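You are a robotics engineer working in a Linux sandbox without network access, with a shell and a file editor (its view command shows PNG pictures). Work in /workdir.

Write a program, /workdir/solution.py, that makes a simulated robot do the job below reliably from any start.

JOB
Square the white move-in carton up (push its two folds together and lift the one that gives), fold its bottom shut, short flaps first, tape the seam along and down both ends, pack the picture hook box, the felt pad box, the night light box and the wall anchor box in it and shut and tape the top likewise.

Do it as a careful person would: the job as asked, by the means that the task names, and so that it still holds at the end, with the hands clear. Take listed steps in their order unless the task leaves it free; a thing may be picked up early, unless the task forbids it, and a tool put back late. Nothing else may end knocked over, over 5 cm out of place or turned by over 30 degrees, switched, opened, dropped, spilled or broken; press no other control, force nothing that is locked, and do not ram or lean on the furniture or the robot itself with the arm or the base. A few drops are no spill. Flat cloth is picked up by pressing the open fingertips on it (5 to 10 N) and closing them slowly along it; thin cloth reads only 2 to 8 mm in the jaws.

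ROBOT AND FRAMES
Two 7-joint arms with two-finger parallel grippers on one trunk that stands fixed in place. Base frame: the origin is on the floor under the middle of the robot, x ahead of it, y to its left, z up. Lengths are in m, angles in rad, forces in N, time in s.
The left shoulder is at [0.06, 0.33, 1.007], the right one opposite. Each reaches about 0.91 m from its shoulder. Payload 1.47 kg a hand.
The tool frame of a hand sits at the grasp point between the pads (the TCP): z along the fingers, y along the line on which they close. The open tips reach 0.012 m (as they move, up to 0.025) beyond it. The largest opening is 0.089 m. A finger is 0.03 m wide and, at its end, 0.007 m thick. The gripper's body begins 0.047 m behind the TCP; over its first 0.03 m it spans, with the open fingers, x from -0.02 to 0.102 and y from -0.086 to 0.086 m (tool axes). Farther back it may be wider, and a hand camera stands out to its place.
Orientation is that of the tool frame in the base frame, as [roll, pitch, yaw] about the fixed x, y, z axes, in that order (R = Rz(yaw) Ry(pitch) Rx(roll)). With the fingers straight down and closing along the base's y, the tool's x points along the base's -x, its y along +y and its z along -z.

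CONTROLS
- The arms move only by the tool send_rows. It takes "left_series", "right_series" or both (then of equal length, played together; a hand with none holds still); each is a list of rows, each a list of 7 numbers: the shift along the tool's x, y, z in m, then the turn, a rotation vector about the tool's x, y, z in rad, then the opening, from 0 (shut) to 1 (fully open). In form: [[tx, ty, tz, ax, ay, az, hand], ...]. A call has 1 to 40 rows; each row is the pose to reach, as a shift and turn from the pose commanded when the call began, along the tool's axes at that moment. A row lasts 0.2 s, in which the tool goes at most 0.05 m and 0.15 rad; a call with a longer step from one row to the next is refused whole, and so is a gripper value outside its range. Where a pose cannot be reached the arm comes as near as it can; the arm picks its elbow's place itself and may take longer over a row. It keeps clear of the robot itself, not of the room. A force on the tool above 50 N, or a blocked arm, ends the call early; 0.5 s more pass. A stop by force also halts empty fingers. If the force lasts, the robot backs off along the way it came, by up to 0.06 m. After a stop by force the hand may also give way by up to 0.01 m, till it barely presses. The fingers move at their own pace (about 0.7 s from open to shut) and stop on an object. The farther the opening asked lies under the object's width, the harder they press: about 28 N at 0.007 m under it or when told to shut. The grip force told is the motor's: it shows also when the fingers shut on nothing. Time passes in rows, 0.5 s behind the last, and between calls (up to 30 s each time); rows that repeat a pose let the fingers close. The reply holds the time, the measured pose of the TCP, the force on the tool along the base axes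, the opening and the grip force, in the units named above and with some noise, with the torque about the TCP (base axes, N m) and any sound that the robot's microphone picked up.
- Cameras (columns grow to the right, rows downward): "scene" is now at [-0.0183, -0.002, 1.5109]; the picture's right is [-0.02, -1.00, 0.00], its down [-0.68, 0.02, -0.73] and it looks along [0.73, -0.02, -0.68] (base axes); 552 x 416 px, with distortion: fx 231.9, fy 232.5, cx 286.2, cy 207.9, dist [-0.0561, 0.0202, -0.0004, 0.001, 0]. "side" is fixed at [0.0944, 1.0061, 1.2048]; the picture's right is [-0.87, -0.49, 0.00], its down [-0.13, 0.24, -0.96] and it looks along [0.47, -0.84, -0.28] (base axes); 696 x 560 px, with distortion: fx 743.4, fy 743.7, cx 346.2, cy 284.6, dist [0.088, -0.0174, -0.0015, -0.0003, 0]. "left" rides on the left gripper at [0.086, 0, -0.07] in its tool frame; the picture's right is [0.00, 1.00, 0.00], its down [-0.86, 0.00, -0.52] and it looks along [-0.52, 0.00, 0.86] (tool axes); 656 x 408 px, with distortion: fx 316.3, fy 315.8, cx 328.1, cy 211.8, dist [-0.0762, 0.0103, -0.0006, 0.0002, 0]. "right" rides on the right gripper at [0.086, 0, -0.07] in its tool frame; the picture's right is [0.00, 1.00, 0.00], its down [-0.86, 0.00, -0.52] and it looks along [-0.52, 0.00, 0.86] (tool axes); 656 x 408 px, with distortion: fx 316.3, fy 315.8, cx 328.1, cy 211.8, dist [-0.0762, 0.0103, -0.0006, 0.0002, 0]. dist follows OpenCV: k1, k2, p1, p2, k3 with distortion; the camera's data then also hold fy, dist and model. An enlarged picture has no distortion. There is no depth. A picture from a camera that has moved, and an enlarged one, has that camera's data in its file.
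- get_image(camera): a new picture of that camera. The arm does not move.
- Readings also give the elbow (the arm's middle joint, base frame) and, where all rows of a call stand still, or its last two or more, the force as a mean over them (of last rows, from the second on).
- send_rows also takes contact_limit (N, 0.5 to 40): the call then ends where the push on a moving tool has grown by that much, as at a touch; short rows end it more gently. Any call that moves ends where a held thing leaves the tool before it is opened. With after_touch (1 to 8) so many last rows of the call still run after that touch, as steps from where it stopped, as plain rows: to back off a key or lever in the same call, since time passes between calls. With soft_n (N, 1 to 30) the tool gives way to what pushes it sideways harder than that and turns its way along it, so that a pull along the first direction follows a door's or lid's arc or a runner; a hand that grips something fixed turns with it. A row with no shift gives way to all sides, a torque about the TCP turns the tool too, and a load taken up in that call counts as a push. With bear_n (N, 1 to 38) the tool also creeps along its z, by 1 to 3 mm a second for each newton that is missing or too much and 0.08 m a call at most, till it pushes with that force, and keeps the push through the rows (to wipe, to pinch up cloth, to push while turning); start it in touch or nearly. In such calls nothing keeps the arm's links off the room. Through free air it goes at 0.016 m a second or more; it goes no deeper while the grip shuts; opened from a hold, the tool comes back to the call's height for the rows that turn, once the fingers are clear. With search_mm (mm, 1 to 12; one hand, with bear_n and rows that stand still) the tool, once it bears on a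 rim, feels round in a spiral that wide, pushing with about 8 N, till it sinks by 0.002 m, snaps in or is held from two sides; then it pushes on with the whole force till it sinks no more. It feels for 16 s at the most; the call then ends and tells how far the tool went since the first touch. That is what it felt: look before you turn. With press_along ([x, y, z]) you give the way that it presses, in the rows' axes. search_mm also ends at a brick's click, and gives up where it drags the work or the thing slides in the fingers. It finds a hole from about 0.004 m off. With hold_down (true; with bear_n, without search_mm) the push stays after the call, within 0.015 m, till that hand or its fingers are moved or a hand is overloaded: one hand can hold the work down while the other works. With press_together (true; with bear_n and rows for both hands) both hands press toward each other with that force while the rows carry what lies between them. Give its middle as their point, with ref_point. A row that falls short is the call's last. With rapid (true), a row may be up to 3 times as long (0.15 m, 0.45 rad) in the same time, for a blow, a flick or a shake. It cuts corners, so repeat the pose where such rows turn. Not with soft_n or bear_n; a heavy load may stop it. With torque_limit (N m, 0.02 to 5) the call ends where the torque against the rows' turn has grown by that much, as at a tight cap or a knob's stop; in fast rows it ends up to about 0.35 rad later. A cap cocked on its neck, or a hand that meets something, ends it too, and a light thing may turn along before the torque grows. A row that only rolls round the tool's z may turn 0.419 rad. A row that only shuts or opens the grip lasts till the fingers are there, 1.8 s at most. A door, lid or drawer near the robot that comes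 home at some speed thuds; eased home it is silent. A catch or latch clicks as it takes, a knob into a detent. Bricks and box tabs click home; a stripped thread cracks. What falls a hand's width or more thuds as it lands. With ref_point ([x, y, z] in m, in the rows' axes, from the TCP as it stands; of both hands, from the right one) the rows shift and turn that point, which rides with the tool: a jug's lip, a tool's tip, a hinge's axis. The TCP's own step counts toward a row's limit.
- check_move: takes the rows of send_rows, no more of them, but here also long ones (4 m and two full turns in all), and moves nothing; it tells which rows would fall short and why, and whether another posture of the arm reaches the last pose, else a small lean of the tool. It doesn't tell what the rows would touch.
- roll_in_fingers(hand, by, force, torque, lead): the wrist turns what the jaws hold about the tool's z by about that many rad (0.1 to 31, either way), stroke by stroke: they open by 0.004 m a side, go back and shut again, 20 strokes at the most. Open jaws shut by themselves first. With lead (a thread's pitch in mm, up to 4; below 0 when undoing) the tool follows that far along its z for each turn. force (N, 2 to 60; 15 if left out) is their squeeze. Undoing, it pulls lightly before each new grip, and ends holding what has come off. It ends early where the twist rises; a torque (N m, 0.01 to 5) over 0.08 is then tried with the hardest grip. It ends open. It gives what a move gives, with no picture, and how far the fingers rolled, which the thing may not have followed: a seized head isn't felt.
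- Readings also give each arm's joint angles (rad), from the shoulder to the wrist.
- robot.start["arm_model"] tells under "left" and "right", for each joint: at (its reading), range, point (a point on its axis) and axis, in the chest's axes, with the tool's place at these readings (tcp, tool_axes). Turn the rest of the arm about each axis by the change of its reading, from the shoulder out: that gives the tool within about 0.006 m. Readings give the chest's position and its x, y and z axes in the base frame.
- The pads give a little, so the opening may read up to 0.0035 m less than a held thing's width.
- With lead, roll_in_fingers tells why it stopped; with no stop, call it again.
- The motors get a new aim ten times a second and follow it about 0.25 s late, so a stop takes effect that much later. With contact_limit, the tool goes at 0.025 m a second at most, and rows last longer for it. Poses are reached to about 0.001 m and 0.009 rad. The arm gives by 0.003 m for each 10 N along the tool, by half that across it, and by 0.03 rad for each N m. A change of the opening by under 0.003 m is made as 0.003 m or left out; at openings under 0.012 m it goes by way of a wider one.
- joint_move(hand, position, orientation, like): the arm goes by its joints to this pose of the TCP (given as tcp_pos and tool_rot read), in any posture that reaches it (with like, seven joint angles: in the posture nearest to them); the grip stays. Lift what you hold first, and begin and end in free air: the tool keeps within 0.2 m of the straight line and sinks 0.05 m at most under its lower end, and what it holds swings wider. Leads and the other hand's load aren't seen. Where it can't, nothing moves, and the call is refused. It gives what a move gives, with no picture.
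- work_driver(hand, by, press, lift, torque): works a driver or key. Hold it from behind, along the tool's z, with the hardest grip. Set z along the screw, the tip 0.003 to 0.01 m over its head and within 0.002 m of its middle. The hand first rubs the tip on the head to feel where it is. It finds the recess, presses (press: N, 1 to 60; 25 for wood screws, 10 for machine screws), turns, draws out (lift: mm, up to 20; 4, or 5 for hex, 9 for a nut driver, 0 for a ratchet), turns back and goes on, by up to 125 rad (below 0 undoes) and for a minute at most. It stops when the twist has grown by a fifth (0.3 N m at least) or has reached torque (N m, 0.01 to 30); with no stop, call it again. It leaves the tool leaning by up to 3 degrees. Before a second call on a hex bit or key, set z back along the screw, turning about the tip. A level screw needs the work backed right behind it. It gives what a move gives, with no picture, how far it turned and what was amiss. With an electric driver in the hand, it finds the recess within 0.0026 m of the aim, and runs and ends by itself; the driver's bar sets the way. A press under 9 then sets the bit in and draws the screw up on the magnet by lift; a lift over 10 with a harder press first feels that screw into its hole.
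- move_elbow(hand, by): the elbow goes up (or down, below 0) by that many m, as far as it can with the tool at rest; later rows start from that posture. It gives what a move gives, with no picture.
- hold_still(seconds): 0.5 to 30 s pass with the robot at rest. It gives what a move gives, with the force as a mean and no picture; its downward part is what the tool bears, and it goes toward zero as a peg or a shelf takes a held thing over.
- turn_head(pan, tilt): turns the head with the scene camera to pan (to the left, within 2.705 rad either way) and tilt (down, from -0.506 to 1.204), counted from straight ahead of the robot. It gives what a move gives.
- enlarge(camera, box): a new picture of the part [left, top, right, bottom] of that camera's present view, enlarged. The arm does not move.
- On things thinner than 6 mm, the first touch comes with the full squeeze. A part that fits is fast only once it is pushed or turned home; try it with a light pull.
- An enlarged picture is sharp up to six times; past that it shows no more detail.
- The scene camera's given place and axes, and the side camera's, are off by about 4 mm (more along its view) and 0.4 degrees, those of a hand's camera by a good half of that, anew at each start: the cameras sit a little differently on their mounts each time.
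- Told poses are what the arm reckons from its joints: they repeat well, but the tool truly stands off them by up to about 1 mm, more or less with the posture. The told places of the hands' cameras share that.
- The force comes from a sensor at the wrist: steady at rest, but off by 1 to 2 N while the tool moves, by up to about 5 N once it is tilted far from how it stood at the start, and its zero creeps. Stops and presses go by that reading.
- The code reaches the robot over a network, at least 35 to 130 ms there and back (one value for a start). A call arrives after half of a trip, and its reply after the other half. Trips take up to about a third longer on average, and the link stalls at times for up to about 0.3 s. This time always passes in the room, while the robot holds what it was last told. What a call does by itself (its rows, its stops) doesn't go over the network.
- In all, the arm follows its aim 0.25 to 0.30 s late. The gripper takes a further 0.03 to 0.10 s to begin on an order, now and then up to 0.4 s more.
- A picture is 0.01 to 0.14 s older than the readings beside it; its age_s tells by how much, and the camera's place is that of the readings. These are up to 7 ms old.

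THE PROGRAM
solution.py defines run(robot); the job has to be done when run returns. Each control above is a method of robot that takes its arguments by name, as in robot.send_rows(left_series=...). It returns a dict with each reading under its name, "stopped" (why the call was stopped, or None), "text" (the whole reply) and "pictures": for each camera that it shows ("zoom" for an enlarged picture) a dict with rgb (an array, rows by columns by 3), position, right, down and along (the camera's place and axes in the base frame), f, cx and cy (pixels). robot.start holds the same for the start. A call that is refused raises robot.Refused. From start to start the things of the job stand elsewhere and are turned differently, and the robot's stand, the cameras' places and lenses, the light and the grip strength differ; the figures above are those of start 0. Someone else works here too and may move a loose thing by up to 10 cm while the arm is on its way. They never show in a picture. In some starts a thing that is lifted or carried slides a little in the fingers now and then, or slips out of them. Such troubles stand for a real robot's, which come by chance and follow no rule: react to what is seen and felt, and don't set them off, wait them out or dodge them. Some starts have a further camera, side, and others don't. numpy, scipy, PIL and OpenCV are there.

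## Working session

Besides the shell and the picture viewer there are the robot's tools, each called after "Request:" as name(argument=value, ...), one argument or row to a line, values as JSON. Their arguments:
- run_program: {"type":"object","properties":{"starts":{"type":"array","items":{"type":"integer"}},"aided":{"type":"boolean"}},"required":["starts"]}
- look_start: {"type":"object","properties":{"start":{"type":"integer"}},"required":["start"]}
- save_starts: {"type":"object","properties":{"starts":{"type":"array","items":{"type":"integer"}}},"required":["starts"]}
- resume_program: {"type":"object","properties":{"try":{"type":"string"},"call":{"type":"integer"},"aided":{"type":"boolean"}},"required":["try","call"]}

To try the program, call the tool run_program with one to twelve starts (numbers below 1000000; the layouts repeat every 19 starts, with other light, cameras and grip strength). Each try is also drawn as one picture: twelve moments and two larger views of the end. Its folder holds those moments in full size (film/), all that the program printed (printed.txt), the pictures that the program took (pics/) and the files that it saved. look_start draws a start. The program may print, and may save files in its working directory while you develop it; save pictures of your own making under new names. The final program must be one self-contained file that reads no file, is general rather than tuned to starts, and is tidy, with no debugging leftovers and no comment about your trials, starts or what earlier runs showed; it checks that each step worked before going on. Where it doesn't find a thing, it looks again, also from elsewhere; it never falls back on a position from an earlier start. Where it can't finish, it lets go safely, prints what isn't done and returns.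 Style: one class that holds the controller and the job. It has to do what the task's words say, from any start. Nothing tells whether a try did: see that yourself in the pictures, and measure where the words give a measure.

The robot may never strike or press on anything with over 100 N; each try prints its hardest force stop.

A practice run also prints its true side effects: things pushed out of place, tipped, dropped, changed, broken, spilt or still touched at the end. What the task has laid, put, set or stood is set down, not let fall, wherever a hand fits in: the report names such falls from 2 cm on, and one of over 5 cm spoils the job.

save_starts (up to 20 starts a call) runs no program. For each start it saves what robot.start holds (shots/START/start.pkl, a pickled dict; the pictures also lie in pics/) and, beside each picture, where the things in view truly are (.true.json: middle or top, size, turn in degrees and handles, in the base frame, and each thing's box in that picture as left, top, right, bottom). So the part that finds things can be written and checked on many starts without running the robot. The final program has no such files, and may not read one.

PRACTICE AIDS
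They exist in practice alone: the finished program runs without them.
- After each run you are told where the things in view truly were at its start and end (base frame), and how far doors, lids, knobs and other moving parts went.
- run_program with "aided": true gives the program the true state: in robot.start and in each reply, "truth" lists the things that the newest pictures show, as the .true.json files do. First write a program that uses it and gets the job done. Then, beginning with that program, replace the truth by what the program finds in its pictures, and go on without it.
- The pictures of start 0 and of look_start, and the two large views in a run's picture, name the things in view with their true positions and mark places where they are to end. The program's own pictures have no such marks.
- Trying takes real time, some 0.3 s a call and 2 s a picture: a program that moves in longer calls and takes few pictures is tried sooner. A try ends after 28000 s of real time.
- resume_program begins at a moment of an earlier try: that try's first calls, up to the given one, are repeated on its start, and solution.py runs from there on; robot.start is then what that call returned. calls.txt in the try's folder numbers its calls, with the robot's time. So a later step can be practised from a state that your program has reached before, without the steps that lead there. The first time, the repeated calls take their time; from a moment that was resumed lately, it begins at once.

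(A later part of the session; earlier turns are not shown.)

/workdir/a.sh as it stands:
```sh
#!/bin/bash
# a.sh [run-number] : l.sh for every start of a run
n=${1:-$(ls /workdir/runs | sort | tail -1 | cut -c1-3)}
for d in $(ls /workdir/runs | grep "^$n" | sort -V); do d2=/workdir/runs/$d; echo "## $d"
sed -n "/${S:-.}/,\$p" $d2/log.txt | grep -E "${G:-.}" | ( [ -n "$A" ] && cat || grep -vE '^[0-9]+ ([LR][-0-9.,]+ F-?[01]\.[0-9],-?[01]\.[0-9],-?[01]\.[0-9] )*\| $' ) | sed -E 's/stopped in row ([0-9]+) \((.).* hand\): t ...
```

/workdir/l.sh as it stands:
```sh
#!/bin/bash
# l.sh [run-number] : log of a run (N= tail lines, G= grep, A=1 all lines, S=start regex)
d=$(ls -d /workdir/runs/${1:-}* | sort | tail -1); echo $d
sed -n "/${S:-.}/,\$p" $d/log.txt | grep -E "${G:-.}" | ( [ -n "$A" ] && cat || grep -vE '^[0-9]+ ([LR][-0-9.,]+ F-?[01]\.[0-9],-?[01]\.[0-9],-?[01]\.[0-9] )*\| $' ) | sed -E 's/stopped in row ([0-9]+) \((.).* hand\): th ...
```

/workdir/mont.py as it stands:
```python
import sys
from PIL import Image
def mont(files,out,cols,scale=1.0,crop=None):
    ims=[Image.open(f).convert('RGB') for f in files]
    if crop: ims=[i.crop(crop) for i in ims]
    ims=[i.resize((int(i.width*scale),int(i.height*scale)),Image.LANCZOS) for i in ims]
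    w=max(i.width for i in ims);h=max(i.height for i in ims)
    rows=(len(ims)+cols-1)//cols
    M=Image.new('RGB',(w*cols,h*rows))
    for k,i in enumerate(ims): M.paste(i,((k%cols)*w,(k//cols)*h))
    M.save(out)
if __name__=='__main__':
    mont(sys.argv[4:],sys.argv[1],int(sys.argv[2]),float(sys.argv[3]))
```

Request:
run_program(
  starts=[4,5,6,8,9,11,13,16],
  aided=true,
)

```text
start 4: the program ran to its end; ended at 1301 s after 665 calls; force stops 0; side effects: none; picture: runs/072_start4/film.png
truly, at the start (base frame, m): white move-in carton middle [0.628, -0.256, 0.742], turned -120.0 degrees; picture hook box middle [0.729, 0.182, 0.766], turned 109.0 degrees; white move-in carton inside top [0.59, -0.234, 0.818], turned -120.0 degrees; felt pad box middle [0.691, 0.292, 0.763], turned 109.0 degrees; night light box middle [0.635, 0.149, 0.768], turned 109.0 degrees; wall anchor box middle [0.596, 0.258, 0.765], turned 109.0 degrees; white move-in carton back bottom flap middle [0.476, -0.342, 0.751], turned to 0.0 degrees (shut 90.0, open 0.0); white move-in carton front bottom flap middle [0.552, -0.212, 0.742], turned to 0.0 degrees (shut 90.0, open 0.0); white move-in carton left bottom flap middle [0.573, -0.183, 0.748], turned to 0.0 degrees (shut 90.0, open 0.0); white move-in carton right bottom flap middle [0.462, -0.374, 0.744], turned to -0.0 degrees (shut 90.0, open 0.0); white move-in carton back wall middle [0.553, -0.386, 0.751], turned to 178.0 degrees (shut 90.0, open 0.0); white move-in carton left wall middle [0.646, -0.226, 0.748], turned to 2.0 degrees (shut 90.0, open 0.0); white move-in carton back top flap middle [0.63, -0.431, 0.751], turned to 0.0 degrees (shut 90.0, open 0.0)
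truly, at the end (base frame, m): white move-in carton middle [0.44, -0.219, 0.792], turned 169.0 degrees; picture hook box middle [0.504, -0.172, 0.764], turned 81.0 degrees; white move-in carton inside top [0.455, -0.144, 0.748], turned 169.0 degrees; felt pad box middle [0.432, -0.159, 0.76], turned 79.0 degrees; night light box middle [0.507, -0.173, 0.8], turned 80.0 degrees; wall anchor box middle [0.441, -0.16, 0.789], turned 79.0 degrees; red tape gun middle [0.619, -0.573, 0.769], turned -13.0 degrees
truly, parts that move: white move-in carton back bottom flap turns from 90 (shut) to 0 (open) degrees: 0 at the start, -1.5 to 90.4 on the way, 90 at the end; white move-in carton front bottom flap turns from 90 (shut) to 0 (open) degrees: 0 at the start, 0 to 90.5 on the way, 90 at the end; white move-in carton left bottom flap turns from 90 (shut) to 0 (open) degrees: 0 at the start, 0 to 157.1 on the way, 89.7 at the end; white move-in carton right bottom flap turns from 90 (shut) to 0 (open) degrees: -0 at the start, -0 to 151.5 on the way, 89.7 at the end; white move-in carton back wall turns from 90 (shut) to 0 (open) degrees: 178 at the start, 45 to 178 on the way, 92.2 at the end; white move-in carton left wall turns from 90 (shut) to 0 (open) degrees: 2 at the start, 2 to 135 on the way, 87.8 at the end; white move-in carton back top flap turns from 90 (shut) to 0 (open) degrees: 0 at the start, -59.8 to 90.6 on the way, 90.3 at the end; white move-in carton front top flap turns from 90 (shut) to 0 (open) degrees: 0 at the start, -109.1 to 90.3 on the way, 90.2 at the end

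start 5: the program ran to its end; ended at 992 s after 474 calls; force stops 0; side effects: none; picture: runs/072_start5/film.png
truly, at the start (base frame, m): picture hook box middle [0.794, 0.209, 0.766], turned -127.0 degrees; white move-in carton inside top [0.591, -0.152, 0.818], turned -87.0 degrees; felt pad box middle [0.724, 0.117, 0.763], turned -127.0 degrees; night light box middle [0.874, 0.149, 0.768], turned -127.0 degrees; wall anchor box middle [0.804, 0.056, 0.765], turned -127.0 degrees; white move-in carton back bottom flap middle [0.554, -0.304, 0.751], turned to 0.0 degrees (shut 90.0, open 0.0); white move-in carton right bottom flap middle [0.559, -0.339, 0.744], turned to -0.0 degrees (shut 90.0, open 0.0); white move-in carton front bottom flap middle [0.547, -0.154, 0.742], turned to 0.0 degrees (shut 90.0, open 0.0); white move-in carton left bottom flap middle [0.549, -0.119, 0.748], turned to 0.0 degrees (shut 90.0, open 0.0); white move-in carton back wall middle [0.643, -0.3, 0.751], turned to 178.0 degrees (shut 90.0, open 0.0); white move-in carton right wall middle [0.644, -0.335, 0.744], turned to 2.0 degrees (shut 90.0, open 0.0); white move-in carton left wall middle [0.634, -0.115, 0.748], turned to 2.0 degrees (shut 90.0, open 0.0)
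truly, at the end (base frame, m): white move-in carton middle [0.598, -0.2, 0.792], turned 164.0 degrees; picture hook box middle [0.66, -0.16, 0.764], turned 74.0 degrees; white move-in carton inside top [0.619, -0.126, 0.748], turned 164.0 degrees; felt pad box middle [0.593, -0.14, 0.76], turned 74.0 degrees; night light box middle [0.672, -0.163, 0.8], turned 74.0 degrees; wall anchor box middle [0.594, -0.14, 0.79], turned 74.0 degrees
truly, parts that move: white move-in carton back bottom flap turns from 90 (shut) to 0 (open) degrees: 0 at the start, -1.5 to 90.4 on the way, 90 at the end; white move-in carton right bottom flap turns from 90 (shut) to 0 (open) degrees: -0 at the start, -0 to 146.5 on the way, 89.7 at the end; white move-in carton front bottom flap turns from 90 (shut) to 0 (open) degrees: 0 at the start, 0 to 90.3 on the way, 90 at the end; white move-in carton left bottom flap turns from 90 (shut) to 0 (open) degrees: 0 at the start, 0 to 159.8 on the way, 89.7 at the end; white move-in carton back wall turns from 90 (shut) to 0 (open) degrees: 178 at the start, 45 to 178 on the way, 90 at the end; white move-in carton right wall turns from 90 (shut) to 0 (open) degrees: 2 at the start, 2 to 135 on the way, 90 at the end; white move-in carton left wall turns from 90 (shut) to 0 (open) degrees: 2 at the start, 2 to 135 on the way, 90 at the end; white move-in carton back top flap turns from 90 (shut) to 0 (open) degrees: 0 at the start, -59 to 91.3 on the way, 90.3 at the end

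start 6: the program ran to its end; ended at 911 s after 441 calls; force stops 0; side effects: none; picture: runs/072_start6/film.png
truly, at the start (base frame, m): white move-in carton middle [0.666, -0.107, 0.742], turned -107.0 degrees; picture hook box middle [0.506, 0.244, 0.766], turned -17.0 degrees; white move-in carton inside top [0.624, -0.094, 0.818], turned -107.0 degrees; felt pad box middle [0.617, 0.21, 0.763], turned -17.0 degrees; night light box middle [0.536, 0.34, 0.768], turned -17.0 degrees; wall anchor box middle [0.647, 0.305, 0.765], turned -17.0 degrees; white move-in carton back bottom flap middle [0.537, -0.224, 0.751], turned to 0.0 degrees (shut 90.0, open 0.0); white move-in carton right bottom flap middle [0.531, -0.259, 0.744], turned to -0.0 degrees (shut 90.0, open 0.0); white move-in carton front bottom flap middle [0.581, -0.081, 0.742], turned to 0.0 degrees (shut 90.0, open 0.0); white move-in carton left bottom flap middle [0.595, -0.048, 0.748], turned to 0.0 degrees (shut 90.0, open 0.0); white move-in carton back wall middle [0.622, -0.25, 0.751], turned to 178.0 degrees (shut 90.0, open 0.0); white move-in carton left wall middle [0.677, -0.073, 0.748], turned to 2.0 degrees (shut 90.0, open 0.0); spares board middle [0.577, 0.275, 0.744], turned -17.0 degrees; white move-in carton back top flap middle [0.707, -0.276, 0.751], turned to 0.0 degrees (shut 90.0, open 0.0); white move-in carton front top flap middle [0.751, -0.133, 0.742], turned to 0.0 degrees (shut 90.0, open 0.0); white move-in carton left top flap middle [0.758, -0.098, 0.748], turned to 0.0 degrees (shut 90.0, open 0.0)
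truly, at the end (base frame, m): white move-in carton middle [0.576, -0.239, 0.792], turned 172.0 degrees; picture hook box middle [0.631, -0.187, 0.764], turned -97.0 degrees; white move-in carton inside top [0.588, -0.163, 0.748], turned 172.0 degrees; felt pad box middle [0.563, -0.176, 0.76], turned -98.0 degrees; night light box middle [0.636, -0.188, 0.8], turned -97.0 degrees; wall anchor box middle [0.566, -0.176, 0.79], turned -98.0 degrees; red tape gun middle [0.649, -0.518, 0.769], turned 21.0 degrees
truly, parts that move: white move-in carton back bottom flap turns from 90 (shut) to 0 (open) degrees: 0 at the start, -1.5 to 90.4 on the way, 90 at the end; white move-in carton right bottom flap turns from 90 (shut) to 0 (open) degrees: -0 at the start, -0 to 151 on the way, 89.7 at the end; white move-in carton front bottom flap turns from 90 (shut) to 0 (open) degrees: 0 at the start, -0.5 to 90.4 on the way, 90 at the end; white move-in carton left bottom flap turns from 90 (shut) to 0 (open) degrees: 0 at the start, 0 to 155.6 on the way, 89.7 at the end; white move-in carton back wall turns from 90 (shut) to 0 (open) degrees: 178 at the start, 45 to 178 on the way, 92.5 at the end; white move-in carton left wall turns from 90 (shut) to 0 (open) degrees: 2 at the start, 2 to 135 on the way, 87.5 at the end; white move-in carton back top flap turns from 90 (shut) to 0 (open) degrees: 0 at the start, -59.1 to 90.8 on the way, 90.3 at the end; white move-in carton front top flap turns from 90 (shut) to 0 (open) degrees: 0 at the start, -109.7 to 90.3 on the way, 90.3 at the end

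start 8: the program ran to its end; ended at 953 s after 463 calls; force stops 0; side effects: none; picture: runs/072_start8/film.png
truly, at the start (base frame, m): white move-in carton middle [0.69, -0.18, 0.742], turned -90.0 degrees; picture hook box middle [0.639, 0.158, 0.766], turned 39.0 degrees; white move-in carton inside top [0.645, -0.18, 0.818], turned -90.0 degrees; felt pad box middle [0.73, 0.231, 0.763], turned 39.0 degrees; night light box middle [0.576, 0.235, 0.768], turned 39.0 degrees; wall anchor box middle [0.667, 0.308, 0.765], turned 39.0 degrees; white move-in carton front bottom flap middle [0.601, -0.18, 0.742], turned to 0.0 degrees (shut 90.0, open 0.0); white move-in carton left bottom flap middle [0.605, -0.145, 0.748], turned to 0.0 degrees (shut 90.0, open 0.0); spares board middle [0.653, 0.233, 0.744], turned 39.0 degrees; white move-in carton back bottom flap middle [0.601, -0.33, 0.751], turned to 0.0 degrees (shut 90.0, open 0.0); white move-in carton right bottom flap middle [0.605, -0.365, 0.744], turned to -0.0 degrees (shut 90.0, open 0.0); white move-in carton left wall middle [0.69, -0.145, 0.748], turned to 2.0 degrees (shut 90.0, open 0.0); white move-in carton back wall middle [0.69, -0.33, 0.751], turned to 178.0 degrees (shut 90.0, open 0.0); white move-in carton right wall middle [0.69, -0.365, 0.744], turned to 2.0 degrees (shut 90.0, open 0.0); white move-in carton left top flap middle [0.775, -0.145, 0.748], turned to 0.0 degrees (shut 90.0, open 0.0); white move-in carton front top flap middle [0.779, -0.18, 0.742], turned to 0.0 degrees (shut 90.0, open 0.0)
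truly, at the end (base frame, m): white move-in carton middle [0.618, -0.206, 0.792], turned 166.0 degrees; picture hook box middle [0.678, -0.166, 0.764], turned -104.0 degrees; white move-in carton inside top [0.637, -0.131, 0.748], turned 166.0 degrees; felt pad box middle [0.615, -0.145, 0.759], turned -104.0 degrees; night light box middle [0.682, -0.163, 0.8], turned -104.0 degrees; wall anchor box middle [0.615, -0.147, 0.79], turned -104.0 degrees
truly, parts that move: white move-in carton front bottom flap turns from 90 (shut) to 0 (open) degrees: 0 at the start, -0.2 to 90.4 on the way, 90 at the end; white move-in carton left bottom flap turns from 90 (shut) to 0 (open) degrees: 0 at the start, 0 to 151.2 on the way, 89.7 at the end; white move-in carton back bottom flap turns from 90 (shut) to 0 (open) degrees: 0 at the start, -1.5 to 90.4 on the way, 90 at the end; white move-in carton right bottom flap turns from 90 (shut) to 0 (open) degrees: -0 at the start, -0 to 155.3 on the way, 89.7 at the end; white move-in carton left wall turns from 90 (shut) to 0 (open) degrees: 2 at the start, 2 to 135 on the way, 87.9 at the end; white move-in carton back wall turns from 90 (shut) to 0 (open) degrees: 178 at the start, 45 to 178 on the way, 92.1 at the end; white move-in carton right wall turns from 90 (shut) to 0 (open) degrees: 2 at the start, 2 to 135 on the way, 87.9 at the end; white move-in carton left top flap turns from 90 (shut) to 0 (open) degrees: 0 at the start, 0 to 104.7 on the way, 90 at the end

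start 9: the program ran to its end; ended at 952 s after 468 calls; force stops 0; side effects: none; picture: runs/072_start9/film.png
truly, at the start (base frame, m): white move-in carton middle [0.645, -0.234, 0.742], turned -100.0 degrees; picture hook box middle [0.69, 0.113, 0.766], turned -175.0 degrees; white move-in carton inside top [0.601, -0.226, 0.818], turned -100.0 degrees; felt pad box middle [0.575, 0.103, 0.763], turned -175.0 degrees; night light box middle [0.699, 0.013, 0.768], turned -175.0 degrees; wall anchor box middle [0.583, 0.003, 0.765], turned -175.0 degrees; white move-in carton back bottom flap middle [0.532, -0.366, 0.751], turned to 0.0 degrees (shut 90.0, open 0.0); spares board middle [0.637, 0.058, 0.744], turned -175.0 degrees; white move-in carton front bottom flap middle [0.557, -0.219, 0.742], turned to 0.0 degrees (shut 90.0, open 0.0); white move-in carton left bottom flap middle [0.567, -0.185, 0.748], turned to 0.0 degrees (shut 90.0, open 0.0); white move-in carton back wall middle [0.62, -0.381, 0.751], turned to 178.0 degrees (shut 90.0, open 0.0); white move-in carton left wall middle [0.651, -0.199, 0.748], turned to 2.0 degrees (shut 90.0, open 0.0); white move-in carton back top flap middle [0.707, -0.396, 0.751], turned to 0.0 degrees (shut 90.0, open 0.0); white move-in carton left top flap middle [0.735, -0.213, 0.748], turned to 0.0 degrees (shut 90.0, open 0.0); white move-in carton front top flap middle [0.733, -0.248, 0.742], turned to 0.0 degrees (shut 90.0, open 0.0); red tape gun middle [0.586, -0.562, 0.769], turned 7.0 degrees
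truly, at the end (base frame, m): white move-in carton middle [0.568, -0.282, 0.792], turned 171.0 degrees; picture hook box middle [0.624, -0.235, 0.764], turned 81.0 degrees; white move-in carton inside top [0.579, -0.206, 0.748], turned 171.0 degrees; felt pad box middle [0.558, -0.221, 0.759], turned 82.0 degrees; night light box middle [0.63, -0.229, 0.8], turned 83.0 degrees; wall anchor box middle [0.559, -0.219, 0.79], turned 82.0 degrees; red tape gun middle [0.586, -0.561, 0.769], turned 7.0 degrees
truly, parts that move: white move-in carton back bottom flap turns from 90 (shut) to 0 (open) degrees: 0 at the start, -1.5 to 90.3 on the way, 90 at the end; white move-in carton front bottom flap turns from 90 (shut) to 0 (open) degrees: 0 at the start, -0.2 to 90.3 on the way, 90 at the end; white move-in carton left bottom flap turns from 90 (shut) to 0 (open) degrees: 0 at the start, 0 to 159.6 on the way, 89.7 at the end; white move-in carton back wall turns from 90 (shut) to 0 (open) degrees: 178 at the start, 45 to 178 on the way, 92.5 at the end; white move-in carton left wall turns from 90 (shut) to 0 (open) degrees: 2 at the start, 2 to 135 on the way, 87.5 at the end; white move-in carton back top flap turns from 90 (shut) to 0 (open) degrees: 0 at the start, -59 to 90.8 on the way, 90.3 at the end; white move-in carton left top flap turns from 90 (shut) to 0 (open) degrees: 0 at the start, 0 to 104.7 on the way, 90 at the end; white move-in carton front top flap turns from 90 (shut) to 0 (open) degrees: 0 at the start, -108.2 to 90.3 on the way, 90.3 at the end

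start 11: the program ran to its end; ended at 989 s after 447 calls; force stops 0; side effects: none; picture: runs/072_start11/film.png
truly, at the start (base frame, m): white move-in carton middle [0.59, -0.28, 0.742], turned -90.0 degrees; picture hook box middle [0.538, 0.032, 0.766], turned -79.0 degrees; white move-in carton inside top [0.545, -0.28, 0.818], turned -90.0 degrees; felt pad box middle [0.559, -0.082, 0.763], turned -79.0 degrees; night light box middle [0.636, 0.05, 0.768], turned -79.0 degrees; wall anchor box middle [0.657, -0.064, 0.765], turned -79.0 degrees; white move-in carton front bottom flap middle [0.501, -0.28, 0.742], turned to 0.0 degrees (shut 90.0, open 0.0); white move-in carton left bottom flap middle [0.505, -0.245, 0.748], turned to 0.0 degrees (shut 90.0, open 0.0); white move-in carton back bottom flap middle [0.501, -0.43, 0.751], turned to 0.0 degrees (shut 90.0, open 0.0); white move-in carton left wall middle [0.59, -0.245, 0.748], turned to 2.0 degrees (shut 90.0, open 0.0); white move-in carton right bottom flap middle [0.505, -0.465, 0.744], turned to -0.0 degrees (shut 90.0, open 0.0); spares board middle [0.598, -0.016, 0.744], turned -79.0 degrees; white move-in carton back wall middle [0.59, -0.43, 0.751], turned to 178.0 degrees (shut 90.0, open 0.0); white move-in carton left top flap middle [0.675, -0.245, 0.748], turned to 0.0 degrees (shut 90.0, open 0.0); white move-in carton front top flap middle [0.679, -0.28, 0.742], turned to 0.0 degrees (shut 90.0, open 0.0); white move-in carton back top flap middle [0.679, -0.43, 0.751], turned to 0.0 degrees (shut 90.0, open 0.0)
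truly, at the end (base frame, m): white move-in carton middle [0.509, -0.358, 0.792], turned 178.0 degrees; picture hook box middle [0.56, -0.304, 0.764], turned -89.0 degrees; white move-in carton inside top [0.511, -0.281, 0.748], turned 178.0 degrees; felt pad box middle [0.489, -0.301, 0.76], turned -91.0 degrees; night light box middle [0.565, -0.304, 0.8], turned -91.0 degrees; wall anchor box middle [0.492, -0.302, 0.79], turned -92.0 degrees; white move-in carton front top flap middle [0.508, -0.393, 0.859], turned to -64.8 degrees (shut 90.0, open 0.0); red tape gun middle [0.6, -0.618, 0.769], turned 14.0 degrees; white move-in carton right top flap middle [0.397, -0.278, 0.877], turned to 0.2 degrees (shut 90.0, open 0.0)
truly, parts that move: white move-in carton front bottom flap turns from 90 (shut) to 0 (open) degrees: 0 at the start, -0.1 to 90.4 on the way, 90.1 at the end; white move-in carton left bottom flap turns from 90 (shut) to 0 (open) degrees: 0 at the start, 0 to 151.3 on the way, 89.8 at the end; white move-in carton back bottom flap turns from 90 (shut) to 0 (open) degrees: 0 at the start, -1.5 to 90.4 on the way, 90.1 at the end; white move-in carton left wall turns from 90 (shut) to 0 (open) degrees: 2 at the start, 2 to 135 on the way, 88.2 at the end; white move-in carton right bottom flap turns from 90 (shut) to 0 (open) degrees: -0 at the start, -0 to 151.5 on the way, 89.8 at the end; white move-in carton back wall turns from 90 (shut) to 0 (open) degrees: 178 at the start, 45 to 178 on the way, 91.8 at the end; white move-in carton left top flap turns from 90 (shut) to 0 (open) degrees: 0 at the start, 0 to 0 on the way, 0 at the end; white move-in carton front top flap turns from 90 (shut) to 0 (open) degrees: 0 at the start, -109.1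 to 5.3 on the way, -64.8 at the end

start 13: the program ran to its end; ended at 948 s after 453 calls; force stops 0; side effects: none; picture: runs/072_start13/film.png
truly, at the start (base frame, m): white move-in carton middle [0.6, -0.183, 0.742], turned -91.0 degrees; picture hook box middle [0.696, 0.106, 0.766], turned 179.0 degrees; white move-in carton inside top [0.556, -0.183, 0.818], turned -91.0 degrees; felt pad box middle [0.58, 0.109, 0.763], turned 179.0 degrees; night light box middle [0.694, 0.006, 0.768], turned 179.0 degrees; wall anchor box middle [0.578, 0.009, 0.765], turned 179.0 degrees; white move-in carton left bottom flap middle [0.516, -0.147, 0.748], turned to 0.0 degrees (shut 90.0, open 0.0); white move-in carton front bottom flap middle [0.512, -0.182, 0.742], turned to 0.0 degrees (shut 90.0, open 0.0); white move-in carton back bottom flap middle [0.51, -0.332, 0.751], turned to 0.0 degrees (shut 90.0, open 0.0); white move-in carton left wall middle [0.601, -0.148, 0.748], turned to 2.0 degrees (shut 90.0, open 0.0); white move-in carton right bottom flap middle [0.513, -0.367, 0.744], turned to -0.0 degrees (shut 90.0, open 0.0); white move-in carton back wall middle [0.598, -0.333, 0.751], turned to 178.0 degrees (shut 90.0, open 0.0); spares board middle [0.637, 0.058, 0.744], turned 179.0 degrees; white move-in carton left top flap middle [0.686, -0.149, 0.748], turned to 0.0 degrees (shut 90.0, open 0.0); white move-in carton front top flap middle [0.689, -0.184, 0.742], turned to 0.0 degrees (shut 90.0, open 0.0); white move-in carton back top flap middle [0.687, -0.334, 0.751], turned to 0.0 degrees (shut 90.0, open 0.0)
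truly, at the end (base frame, m): white move-in carton middle [0.575, -0.271, 0.792], turned 172.0 degrees; picture hook box middle [0.627, -0.224, 0.764], turned 81.0 degrees; white move-in carton inside top [0.586, -0.195, 0.748], turned 172.0 degrees; felt pad box middle [0.559, -0.211, 0.76], turned 83.0 degrees; night light box middle [0.635, -0.223, 0.8], turned 82.0 degrees; wall anchor box middle [0.562, -0.213, 0.79], turned 82.0 degrees
truly, parts that move: white move-in carton left bottom flap turns from 90 (shut) to 0 (open) degrees: 0 at the start, 0 to 161.7 on the way, 89.7 at the end; white move-in carton front bottom flap turns from 90 (shut) to 0 (open) degrees: 0 at the start, -0.6 to 90.3 on the way, 90 at the end; white move-in carton back bottom flap turns from 90 (shut) to 0 (open) degrees: 0 at the start, -1.5 to 90.3 on the way, 90 at the end; white move-in carton left wall turns from 90 (shut) to 0 (open) degrees: 2 at the start, 2 to 135 on the way, 87.5 at the end; white move-in carton right bottom flap turns from 90 (shut) to 0 (open) degrees: -0 at the start, -0 to 146 on the way, 89.7 at the end; white move-in carton back wall turns from 90 (shut) to 0 (open) degrees: 178 at the start, 45 to 178 on the way, 92.5 at the end; white move-in carton left top flap turns from 90 (shut) to 0 (open) degrees: 0 at the start, 0 to 104.9 on the way, 90 at the end; white move-in carton front top flap turns from 90 (shut) to 0 (open) degrees: 0 at the start, -108.4 to 90.3 on the way, 90.3 at the end

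start 16: the program ran to its end; ended at 902 s after 436 calls; force stops 0; side effects: none; picture: runs/072_start16/film.png
truly, at the start (base frame, m): white move-in carton middle [0.625, -0.072, 0.742], turned -79.0 degrees; picture hook box middle [0.588, 0.306, 0.766], turned -56.0 degrees; white move-in carton inside top [0.581, -0.08, 0.818], turned -79.0 degrees; felt pad box middle [0.653, 0.21, 0.763], turned -56.0 degrees; night light box middle [0.67, 0.362, 0.768], turned -56.0 degrees; wall anchor box middle [0.736, 0.267, 0.765], turned -56.0 degrees; white move-in carton front bottom flap middle [0.538, -0.089, 0.742], turned to 0.0 degrees (shut 90.0, open 0.0); white move-in carton left bottom flap middle [0.535, -0.054, 0.748], turned to 0.0 degrees (shut 90.0, open 0.0); white move-in carton back bottom flap middle [0.566, -0.236, 0.751], turned to 0.0 degrees (shut 90.0, open 0.0); white move-in carton right bottom flap middle [0.577, -0.27, 0.744], turned to -0.0 degrees (shut 90.0, open 0.0); white move-in carton left wall middle [0.619, -0.038, 0.748], turned to 2.0 degrees (shut 90.0, open 0.0); white move-in carton back wall middle [0.654, -0.219, 0.751], turned to 178.0 degrees (shut 90.0, open 0.0); white move-in carton right wall middle [0.66, -0.254, 0.744], turned to 2.0 degrees (shut 90.0, open 0.0); white move-in carton left top flap middle [0.702, -0.022, 0.748], turned to 0.0 degrees (shut 90.0, open 0.0); white move-in carton front top flap middle [0.713, -0.055, 0.742], turned to 0.0 degrees (shut 90.0, open 0.0); white move-in carton back top flap middle [0.741, -0.202, 0.751], turned to 0.0 degrees (shut 90.0, open 0.0)
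truly, at the end (base frame, m): white move-in carton middle [0.612, -0.201, 0.792], turned 163.0 degrees; picture hook box middle [0.671, -0.163, 0.764], turned -106.0 degrees; white move-in carton inside top [0.634, -0.128, 0.748], turned 163.0 degrees; felt pad box middle [0.604, -0.14, 0.76], turned -106.0 degrees; night light box middle [0.679, -0.163, 0.8], turned -106.0 degrees; wall anchor box middle [0.609, -0.14, 0.79], turned -106.0 degrees
truly, parts that move: white move-in carton front bottom flap turns from 90 (shut) to 0 (open) degrees: 0 at the start, -0.1 to 90.4 on the way, 90 at the end; white move-in carton left bottom flap turns from 90 (shut) to 0 (open) degrees: 0 at the start, 0 to 153.2 on the way, 89.7 at the end; white move-in carton back bottom flap turns from 90 (shut) to 0 (open) degrees: 0 at the start, -1.5 to 90.4 on the way, 90 at the end; white move-in carton right bottom flap turns from 90 (shut) to 0 (open) degrees: -0 at the start, -0 to 150.7 on the way, 89.7 at the end; white move-in carton left wall turns from 90 (shut) to 0 (open) degrees: 2 at the start, 2 to 135 on the way, 87.6 at the end; white move-in carton back wall turns from 90 (shut) to 0 (open) degrees: 178 at the start, 45 to 178 on the way, 92.4 at the end; white move-in carton right wall turns from 90 (shut) to 0 (open) degrees: 2 at the start, 2 to 135 on the way, 87.6 at the end; white move-in carton left top flap turns from 90 (shut) to 0 (open) degrees: 0 at the start, 0 to 104.8 on the way, 90 at the end
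```

```bash
cd /workdir; G='=== (end|fail|trouble)|!!|where|File|MOVED|glimpse|Error|thud' W=200 ./a.sh
```

```text
## 072_start4
  note glimpse (0.5825,-0.1667,-9.7) lw=87 ERR 2,1,-2.7
  note glimpse (0.5805,-0.1596,-9.7) lw=87 ERR 6,4,0.3
!! Trouble: the tape gun hangs askew in the hand
  where attempt:1597 seal:1557 lay_tape:1500 check_hold:805 find_slip:801
=== trouble402 call 402 t=828 carton (0.5805,-0.1596,-9.7) L0.9,0.6,-0.1,1.7,-0.5,0.6,1.1 R-1.1,0.8,0.6,1.3,1.0,1.8,1.2
  note glimpse (0.5798,-0.1626,-11.1) lw=87 ERR 6,2,-1.1
!! Trouble: the tape gun has slipped out of the right hand
  where attempt:1597 seal:1557 lay_tape:1499 go:540 move:522 send:514
=== trouble453 call 453 t=936 carton (0.5798,-0.1626,-11.1) L0.8,0.5,0.0,1.7,-0.6,0.6,1.2 R-1.1,0.6,0.4,1.8,0.8,1.0,-0.7
  note glimpse (0.5815,-0.1636,-10.5) lw=87 ERR 7,3,-0.5
!! Trouble: right hand out of reach, approached as far as the arm can: row 1 (row 1: the arm would meet the robot's body; short by 0.006 m and 0.017 rad)
  where attempt:1597 seal:1557 lay_tape:1526 roll:1481 go:540 move:532
=== trouble551 call 551 t=1095 carton (0.5815,-0.1636,-10.5) L0.0,0.7,0.7,1.6,0.2,0.7,0.2 R-2.7,0.7,2.8,3.1,1.9,0.8,-0.6
  note glimpse (0.5826,-0.1646,-10.6) lw=87 ERR 6,3,-0.6
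!! Trouble: the gun's roller does not meet the carton
  where attempt:1597 seal:1557 lay_tape:1529 bear:1486
=== trouble650 call 650 t=1266 carton (0.5826,-0.1646,-10.6) L0.0,0.8,0.7,1.6,0.2,0.7,0.2 R-0.3,-0.2,0.2,2.9,1.6,1.6,-0.7
File "solution.py", line 1557, in seal File "solution.py", line 1529, in lay_tape File "solution.py", line 1486, in bear <run_path>.Trouble: the gun's roller does not meet the carton
=== fail call 664 t=1301 carton (0.5826,-0.1646,-10.6) L-0.8,-0.1,0.0,1.8,-0.0,1.4,-0.8 R-0.7,-0.1,-0.1,1.8,-0.0,1.4,-0.8
## 072_start5
  note glimpse (0.6104,-0.1505,-15.2) lw=90 ERR -4,2,-0.2
  note glimpse (0.6186,-0.1262,-16.2) lw=90 ERR 2,1,-0.2
=== end call 474 t=992 carton (0.6156,-0.1247,-15.9) L-0.8,-0.1,0.0,1.8,0.0,1.4,-0.8 R-0.7,-0.1,-0.0,1.8,-0.0,1.4,-0.8
## 072_start6
  note glimpse (0.5815,-0.1709,-9.7) lw=87 ERR 1,-1,-2.7
  note glimpse (0.5865,-0.1601,-6.7) lw=87 ERR 4,4,1.3
=== end call 441 t=911 carton (0.5825,-0.1611,-8.5) L-0.8,-0.1,-0.0,1.8,-0.0,1.4,-0.8 R-0.7,-0.1,-0.1,1.8,-0.0,1.4,-0.8
## 072_start8
  note glimpse (0.6362,-0.1457,-21.4) lw=87 ERR 5,-1,-2.4
  note glimpse (0.6369,-0.1319,-14.3) lw=87 ERR 5,0,0.7
=== end call 463 t=952 carton (0.6344,-0.1309,-13.8) L-0.8,-0.1,0.0,1.8,-0.0,1.4,-0.8 R-0.6,-0.1,-0.1,1.8,-0.0,1.4,-0.8
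## 072_start9
  note glimpse (0.5610,-0.2141,-9.4) lw=87 ERR -1,-3,-2.4
  note glimpse (0.5787,-0.2035,-7.0) lw=87 ERR 4,4,2.0
=== end call 468 t=951 carton (0.5762,-0.2055,-9.0) L-0.6,-0.1,-0.1,1.8,-0.0,1.4,-0.8 R-0.5,-0.1,-0.3,1.9,-0.0,1.4,-0.7
## 072_start11
  note glimpse (0.5436,-0.2827,-11.6) lw=88 ERR 2,3,-0.6
  note MOVED?
  note MOVED?
!! Trouble: left hand out of reach, approached as far as the arm can: row 4 (row 4: the arm would meet the other arm; short by 0.011 m and 0.0 rad)
  where attempt:1597 seal:1554 fold_long_flaps:1262 pin_short_flaps:1233 go:540 move:532
=== trouble366 call 366 t=795 carton (0.5075,-0.2800,-1.8) L-1.1,-0.6,2.2,1.8,-0.1,0.7,-1.8 R-0.4,0.3,0.4,2.1,0.2,0.8,1.4
  note MOVED?
  note MOVED?
!! Trouble: left hand out of reach, approached as far as the arm can: row 4 (row 4: the arm would meet the other arm; short by 0.013 m and 0.0 rad)
  where attempt:1597 seal:1554 fold_long_flaps:1262 pin_short_flaps:1233 go:540 move:532
=== trouble390 call 390 t=852 carton (0.5075,-0.2800,-1.8) L-1.1,-0.6,2.2,1.8,-0.1,0.7,-1.8 R-0.4,0.3,0.4,2.1,0.2,0.8,1.4
  note MOVED?
  note MOVED?
!! Trouble: left hand out of reach, approached as far as the arm can: row 4 (row 4: the arm would meet the other arm; short by 0.014 m and 0.0 rad)
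  where attempt:1597 seal:1554 fold_long_flaps:1262 pin_short_flaps:1233 go:540 move:532
=== trouble414 call 414 t=909 carton (0.5070,-0.2800,-1.8) L-1.1,-0.6,2.2,1.8,-0.1,0.7,-1.8 R-0.4,0.3,0.3,2.1,0.2,0.8,1.4
  note MOVED?
  note MOVED?
!! Trouble: left hand out of reach, approached as far as the arm can: row 4 (row 4: the arm would meet the other arm; short by 0.012 m and 0.0 rad)
  where attempt:1597 seal:1554 fold_long_flaps:1262 pin_short_flaps:1233 go:540 move:532
=== trouble438 call 438 t=966 carton (0.5075,-0.2800,-1.8) L-1.1,-0.6,2.2,1.8,-0.1,0.7,-1.8 R-0.3,0.3,0.3,2.1,0.2,0.8,1.4
File "solution.py", line 1554, in seal File "solution.py", line 1262, in fold_long_flaps File "solution.py", line 1233, in pin_short_flaps File "solution.py", line 540, in go File "solution.py", line 
=== fail call 446 t=989 carton (0.5075,-0.2800,-1.8) L-0.8,-0.1,-0.0,1.8,-0.0,1.4,-0.8 R-0.6,-0.1,-0.2,1.8,-0.0,1.4,-0.7
## 072_start13
  note glimpse (0.5740,-0.2021,-10.0) lw=87 ERR -4,-2,-3.0
  note glimpse (0.5814,-0.1919,-6.3) lw=87 ERR 2,4,1.7
=== end call 453 t=947 carton (0.5799,-0.1954,-9.0) L-0.7,-0.1,-0.1,1.8,-0.0,1.4,-0.8 R-0.6,-0.1,-0.1,1.8,-0.0,1.4,-0.8
## 072_start16
  note glimpse (0.6306,-0.1405,-19.7) lw=87 ERR 3,1,-0.7
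  note glimpse (0.6266,-0.1267,-16.4) lw=87 ERR -2,-0,0.6
=== end call 436 t=901 carton (0.6276,-0.1262,-15.9) L-0.6,-0.1,-0.1,1.9,-0.0,1.4,-0.8 R-0.6,-0.1,-0.2,1.8,-0.0,1.4,-0.8
```

```bash
cd /workdir; sed -n '/=== s13/,$p' runs/072_start4/log.txt | grep -E 'inhand|!!|heard|note|gun=' | cut -c1-150 | head -60
```

```text
397 R0.570,-0.576,0.776 F0.6,1.5,-0.3 w0.0220 | gun=0.619,-0.571,0.769/-14/0
398 get_image | gun=0.620,-0.571,0.769/-14/0
399 enlarge | inhand=48,-18,8/0
  note glimpse (0.5805,-0.1596,-9.7) lw=87 ERR 6,4,0.3
!! Trouble: the tape gun hangs askew in the hand
446 R0.676,-0.598,0.906 F-1.2,1.7,-0.3 | gun=0.726,-0.596,0.770/-14/2
450 R0.677,-0.599,0.774 F0.9,0.0,0.3 w0.0220 | gun=0.728,-0.593,0.770/-14/1
452 enlarge | inhand=48,-18,4/0
  note glimpse (0.5798,-0.1626,-11.1) lw=87 ERR 6,2,-1.1
453 L0.516,-0.149,0.873 F2.6,-1.6,-7.3 R0.562,-0.559,0.834 F0.0,-0.4,0.4 stopped in row 16 (right hand): the held thing left the tool; the commanded p
!! Trouble: the tape gun has slipped out of the right hand
454 R0.561,-0.559,0.834 F0.1,-0.5,0.4 | ftf=85 gun=0.635,-0.549,0.769/-35/0
496 R0.589,-0.535,0.778 F1.7,0.1,-3.6 w0.0220 | gun=0.636,-0.548,0.769/-36/0
498 enlarge | inhand=46,-18,8/0
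  note glimpse (0.5815,-0.1636,-10.5) lw=87 ERR 7,3,-0.5
499 R0.603,-0.497,1.061 F0.9,-0.8,3.9 w0.0220 | inhand=46,-18,26/18 anch=0.562,-0.180,0.790/80/5
500 L0.518,-0.149,0.869 F1.1,-0.4,-14.2 w0.0624 R0.612,-0.483,1.095 F0.6,-0.8,3.8 w0.0220 | inhand=46,-16,26/18
  note slip [ 3.5 19.7]
502 R0.750,-0.201,1.081 F0.8,-1.2,4.0 w0.0220 | inhand=46,-18,26/18
504 get_image | inhand=46,-16,26/18
  note slip [ 3.7 20. ]
505 R0.746,-0.199,0.975 F1.0,-1.3,3.3 w0.0220 | inhand=46,-18,26/18
508 R0.734,-0.197,0.975 F-0.5,0.2,0.2 w0.0220 | inhand=46,-16,26/18
509 R0.730,-0.196,0.975 F-2.0,0.4,0.5 w0.0220 | inhand=46,-18,26/19
510 R0.728,-0.196,0.976 F-3.0,0.5,0.3 w0.0220 | inhand=46,-18,26/18
512 R0.725,-0.197,0.975 F-4.9,1.0,0.4 w0.0220 heard: rip | inhand=46,-18,26/19
513 R0.723,-0.197,0.976 F-6.3,1.1,0.7 w0.0220 | inhand=46,-18,26/18
514 R0.721,-0.195,1.043 F-3.8,0.1,-2.2 w0.0224 heard: snap, rip, rip | 
528 R0.693,-0.190,1.051 F-1.4,0.4,-6.3 w0.0220 heard: rip | 
532 R0.644,-0.181,1.051 F-1.6,0.6,-8.2 w0.0220 heard: rip, rip | 
535 L0.576,-0.089,0.868 F-0.4,0.0,-0.1 | inhand=46,-16,26/18
536 L0.576,-0.089,0.867 F2.9,-3.0,-8.0 | inhand=46,-18,26/18
  note slip [ 3.7 20. ]
539 R0.427,-0.141,1.007 F-0.4,1.7,-9.6 w0.0237 heard: rip, rip, rip | inhand=46,-20,26/18
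540 R0.351,-0.126,0.971 F-1.0,1.3,-2.7 w0.0220 heard: rip, rip | inhand=46,-18,26/19
541 R0.352,-0.126,0.970 F-0.6,0.8,-4.1 w0.0220 | inhand=46,-18,26/18
542 R0.352,-0.126,0.969 F0.1,0.8,-5.9 w0.0220 | inhand=46,-18,26/19 anch=0.562,-0.181,0.789/80/5
548 R0.352,-0.126,0.968 F-0.2,0.8,-6.1 w0.0220 right hand out of reach, approached as far as the arm can: row 1 (row 1: the arm would meet the robot's
!! Trouble: right hand out of reach, approached as far as the arm can: row 1 (row 1: the arm would meet the robot's body; short by 0.006 m and 0.017 r
553 R0.546,-0.554,0.906 F-1.1,1.6,0.4 w0.0220 heard: snap | inhand=46,-16,26/18 anch=0.563,-0.181,0.789/80/5
554 R0.547,-0.550,0.806 F-1.0,1.8,0.8 w0.0220 | inhand=46,-18,26/18
555 L0.577,-0.089,0.866 F3.0,-2.7,-13.4 R0.566,-0.577,0.778 F-0.4,-1.9,-17.1 w0.0220 | gun=0.620,-0.572,0.771/-13/3
556 R0.565,-0.577,0.779 F-1.0,1.8,-3.1 | gun=0.617,-0.572,0.769/-13/0
594 R0.565,-0.576,0.769 F-1.6,0.6,-1.7 w0.0220 | gun=0.618,-0.571,0.769/-14/0
596 enlarge | inhand=50,-16,0/-1
  note glimpse (0.5826,-0.1646,-10.6) lw=87 ERR 6,3,-0.6
598 R0.600,-0.482,1.086 F0.8,-0.5,4.3 w0.0220 | inhand=50,-18,0/-1
  note slip [-0.5 -1. ]
602 get_image | inhand=50,-18,0/-2
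  note slip [-1.1 -0.6]
603 R0.747,-0.201,0.958 F0.2,-0.8,4.2 w0.0220 | inhand=50,-18,0/-1
604 R0.742,-0.200,0.958 F0.3,0.3,0.0 w0.0220 | inhand=50,-18,0/-2
605 R0.737,-0.199,0.958 F0.5,0.0,0.2 w0.0220 | inhand=50,-18,-2/-2
606 R0.733,-0.198,0.959 F-2.5,0.6,-0.1 w0.0220 | inhand=50,-18,0/-1
608 R0.731,-0.198,0.959 F-3.8,0.8,0.6 w0.0220 heard: rip | 
611 R0.727,-0.198,1.025 F-4.8,1.0,0.4 w0.0224 heard: rip, snap, rip, rip | inhand=50,-18,-2/-2
612 R0.717,-0.196,1.044 F-7.4,1.5,-4.2 w0.0224 heard: rip | inhand=50,-18,0/-1
613 R0.716,-0.196,1.044 F-7.5,1.2,-5.3 w0.0224 | inhand=50,-18,-2/-2
614 R0.716,-0.196,1.043 F-7.5,1.5,-5.6 w0.0224 | inhand=50,-18,0/-1
615 R0.698,-0.193,1.044 F-7.4,1.5,-7.2 w0.0256 | inhand=48,-24,0/-1
```

```bash
cd /workdir; sed -n '/^397 /,/^410 /p;/^446 /,/^455 /p;/^496 /,/^500 /p' runs/072_start4/log.txt | cut -c1-200; grep -n -E '^(39[89]|40[0-3]) ' runs/072_start4/calls.txt | cut -c1-160; ls runs/072_start4/pics | grep -E '_right.png' | tr '\n' ' '
```

```text
397 R0.570,-0.576,0.776 F0.6,1.5,-0.3 w0.0220 | gun=0.619,-0.571,0.769/-14/0
398 get_image | gun=0.620,-0.571,0.769/-14/0
399 enlarge | inhand=48,-18,8/0
  fit 125 (0.5820,-0.1600,-7.7) -> (0.5805,-0.1596,-9.7) seen 0.60 0.2s
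  note glimpse (0.5805,-0.1596,-9.7) lw=87 ERR 6,4,0.3
400 R0.584,-0.505,1.039 F0.3,-0.9,-2.4 w0.0239 | anch=0.559,-0.177,0.790/80/5
401 R0.599,-0.481,1.094 F0.5,-0.3,3.7 w0.0239 | 
!! Trouble: the tape gun hangs askew in the hand
  where attempt:1597 seal:1557 lay_tape:1500 check_hold:805 find_slip:801
=== trouble402 call 402 t=828 carton (0.5805,-0.1596,-9.7) L0.9,0.6,-0.1,1.7,-0.5,0.6,1.1 R-1.1,0.8,0.6,1.3,1.0,1.8,1.2
403 R0.599,-0.481,1.093 F0.7,-0.4,3.8 w0.0239 | 
404 R0.552,-0.552,0.814 F-0.3,0.0,1.2 w0.0232 | 
405 R0.573,-0.578,0.789 F1.7,-3.9,-16.5 w0.0220 | 
406 R0.572,-0.578,0.790 F0.1,0.3,-0.1 | 
407 R0.569,-0.579,0.895 F0.1,0.2,0.0 | pad=0.553,-0.176,0.760/80/5
408 R0.569,-0.578,0.895 F0.2,0.2,0.1 | pad=0.553,-0.176,0.760/81/5
409 R0.569,-0.578,0.955 F-0.1,0.4,0.3 | 
410 L0.525,-0.154,0.877 F-0.4,0.8,-5.1 | ktf=76 ftf=72 ltf=89 rtf=89 ligh=0.629,-0.189,0.800/82/0 hook=0.626,-0.188,0.764/83/0
446 R0.676,-0.598,0.906 F-1.2,1.7,-0.3 | gun=0.726,-0.596,0.770/-14/2
  fit 132 (0.7626,-0.5909,-12.4) -> (0.7649,-0.5939,-13.5) seen 1.00 0.2s
448 R0.678,-0.600,0.812 F-0.8,1.0,-0.1 | pad=0.553,-0.178,0.760/81/5
449 R0.677,-0.599,0.775 F0.0,-0.1,0.0 | 
450 R0.677,-0.599,0.774 F0.9,0.0,0.3 w0.0220 | gun=0.728,-0.593,0.770/-14/1
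452 enlarge | inhand=48,-18,4/0
  fit 133 (0.5745,-0.1566,-10.2) -> (0.5798,-0.1626,-11.1) seen 0.64 0.2s
  note glimpse (0.5798,-0.1626,-11.1) lw=87 ERR 6,2,-1.1
453 L0.516,-0.149,0.873 F2.6,-1.6,-7.3 R0.562,-0.559,0.834 F0.0,-0.4,0.4 stopped in row 16 (right hand): the held thing left the tool; the commanded pose is now the measured one | ktf=86 ftf=86 pad=0.
!! Trouble: the tape gun has slipped out of the right hand
  where attempt:1597 seal:1557 lay_tape:1499 go:540 move:522 send:514
=== trouble453 call 453 t=936 carton (0.5798,-0.1626,-11.1) L0.8,0.5,0.0,1.7,-0.6,0.6,1.2 R-1.1,0.6,0.4,1.8,0.8,1.0,-0.7
454 R0.561,-0.559,0.834 F0.1,-0.5,0.4 | ftf=85 gun=0.635,-0.549,0.769/-35/0
455 R0.562,-0.558,0.895 F-0.1,-0.4,0.6 | 
496 R0.589,-0.535,0.778 F1.7,0.1,-3.6 w0.0220 | gun=0.636,-0.548,0.769/-36/0
498 enlarge | inhand=46,-18,8/0
  fit 141 (0.5748,-0.1576,-10.1) -> (0.5815,-0.1636,-10.5) seen 0.63 0.2s
  note glimpse (0.5815,-0.1636,-10.5) lw=87 ERR 7,3,-0.5
499 R0.603,-0.497,1.061 F0.9,-0.8,3.9 w0.0220 | inhand=46,-18,26/18 anch=0.562,-0.180,0.790/80/5
500 L0.518,-0.149,0.869 F1.1,-0.4,-14.2 w0.0624 R0.612,-0.483,1.095 F0.6,-0.8,3.8 w0.0220 | inhand=46,-16,26/18
398:398 819.6 s get_image
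399:399 819.7 s enlarge
400:400 826.8 s send_rows
401:401 828.4 s send_rows
402:402 828.5 s get_image
403:403 829.3 s send_rows
000_right.png 011_right.png 169_right.png 174_right.png 178_right.png 181_right.png 212_right.png 441_right.png 445_right.png 450_right.png 491_right.png 497_right.png 501_right.png 539_right.png 544_right.png 548_right.png 553_right.png 556_right.png 590_right.png 645_right.png 649_right.png 653_right.png 657_right.png 680_right.png 
```

```bash
cd /workdir; python3 mont.py v/a.png 3 0.6 runs/072_start4/pics/{445,450,501,553}_right.png; sed -n '/^593 /,$p' runs/072_start4/log.txt | grep -E '^[0-9]' | sed -n '16,50p' | cut -c1-170
```

```text
610 R0.726,-0.198,0.961 F-5.9,0.4,-0.2 w0.0224 | 
611 R0.727,-0.198,1.025 F-4.8,1.0,0.4 w0.0224 heard: rip, snap, rip, rip | inhand=50,-18,-2/-2
612 R0.717,-0.196,1.044 F-7.4,1.5,-4.2 w0.0224 heard: rip | inhand=50,-18,0/-1
613 R0.716,-0.196,1.044 F-7.5,1.2,-5.3 w0.0224 | inhand=50,-18,-2/-2
614 R0.716,-0.196,1.043 F-7.5,1.5,-5.6 w0.0224 | inhand=50,-18,0/-1
615 R0.698,-0.193,1.044 F-7.4,1.5,-7.2 w0.0256 | inhand=48,-24,0/-1
616 R0.698,-0.193,1.044 F-7.1,1.4,-5.5 w0.0256 | 
617 R0.699,-0.193,1.044 F-6.7,1.3,-4.0 w0.0256 | 
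618 R0.698,-0.193,1.044 F-7.1,1.9,-5.6 w0.0256 | 
619 R0.650,-0.185,1.045 F-8.7,1.5,-5.2 w0.0340 | inhand=44,-34,0/-1
620 L0.521,-0.150,0.887 F0.0,-0.3,-0.2 R0.646,-0.183,1.040 F0.5,0.1,-0.1 w0.0220 | C=0.440,-0.220,0.792/169/90 pad=0.432,-0.160,0.760/80/5 ligh=0.506,-0.174,0.800/80/0 ho
621 L0.577,-0.090,0.897 F0.1,-1.5,-1.2 | inhand=54,-16,0/-2
622 L0.577,-0.089,0.867 F0.2,0.3,-1.2 | inhand=54,-18,0/-2
623 L0.577,-0.090,0.866 F3.1,-2.4,-8.8 | C=0.440,-0.219,0.792/169/90 pad=0.432,-0.159,0.760/80/5 ligh=0.506,-0.173,0.800/80/0
624 L0.579,-0.090,0.866 F3.2,-3.8,-15.2 | C=0.441,-0.220,0.794/169/90 pad=0.432,-0.159,0.762/80/6 ligh=0.507,-0.174,0.801/80/1 hook=0.504,-0.172,0.765/82/1 anch=0.441,-0.
626 R0.436,-0.143,1.009 F-2.3,0.3,-7.9 w0.0244 | C=0.440,-0.219,0.792/169/90 pad=0.432,-0.159,0.760/80/5 ligh=0.506,-0.173,0.800/80/0 hook=0.504,-0.172,0.764/81/0 inhand=
627 R0.354,-0.128,0.975 F1.0,0.2,-5.5 w0.0220 heard: rip, rip | inhand=56,-18,0/-1
628 R0.353,-0.128,0.976 F0.0,0.2,-3.7 w0.0220 | inhand=54,-18,0/-1
629 R0.353,-0.128,0.974 F1.2,0.3,-6.8 w0.0220 | 
630 R0.319,-0.122,0.975 F1.0,0.1,-5.4 w0.0220 heard: rip | inhand=56,-18,0/-1 anch=0.440,-0.160,0.789/79/5
631 R0.303,-0.119,0.971 F-0.6,0.3,-7.6 w0.0220 right hand out of reach, approached as far as the arm can: row 5 (row 5: the arm would meet the robot's body; short by 0.00
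632 R0.300,-0.118,0.968 F1.6,0.2,-10.6 w0.0228 right hand out of reach, approached as far as the arm can: row 2 (row 2: the arm would meet the robot's body; short by 0.00
633 R0.298,-0.118,0.958 F1.4,-0.4,-10.7 w0.0248 | inhand=54,-22,0/-1
634 R0.300,-0.117,0.958 F1.5,0.0,-10.9 w0.0248 | 
635 R0.302,-0.118,0.958 F1.6,-0.3,-9.8 w0.0248 heard: rip | 
636 R0.304,-0.119,0.958 F1.4,-0.6,-10.7 w0.0248 | inhand=54,-24,0/-1
637 R0.307,-0.119,0.958 F0.7,-0.1,-10.1 w0.0248 | inhand=54,-24,0/0
638 R0.309,-0.120,0.957 F1.2,-0.3,-10.0 w0.0252 | inhand=54,-24,0/-1
639 R0.311,-0.120,0.957 F1.5,-0.2,-10.7 w0.0252 | inhand=54,-22,0/-1
640 R0.312,-0.120,0.957 F1.6,-0.2,-10.4 w0.0252 | inhand=54,-24,0/-1
641 R0.315,-0.121,0.957 F1.3,-0.4,-9.8 w0.0252 | inhand=54,-22,0/-1
642 R0.317,-0.121,0.957 F1.7,-0.3,-9.9 w0.0252 | inhand=54,-24,0/-1
643 R0.319,-0.121,0.957 F1.6,-0.2,-10.0 w0.0252 | 
644 R0.320,-0.122,0.957 F1.9,-0.2,-10.1 w0.0252 heard: rip | 
645 R0.322,-0.122,0.957 F1.8,-0.1,-10.4 w0.0252 | ligh=0.507,-0.173,0.800/80/0
```

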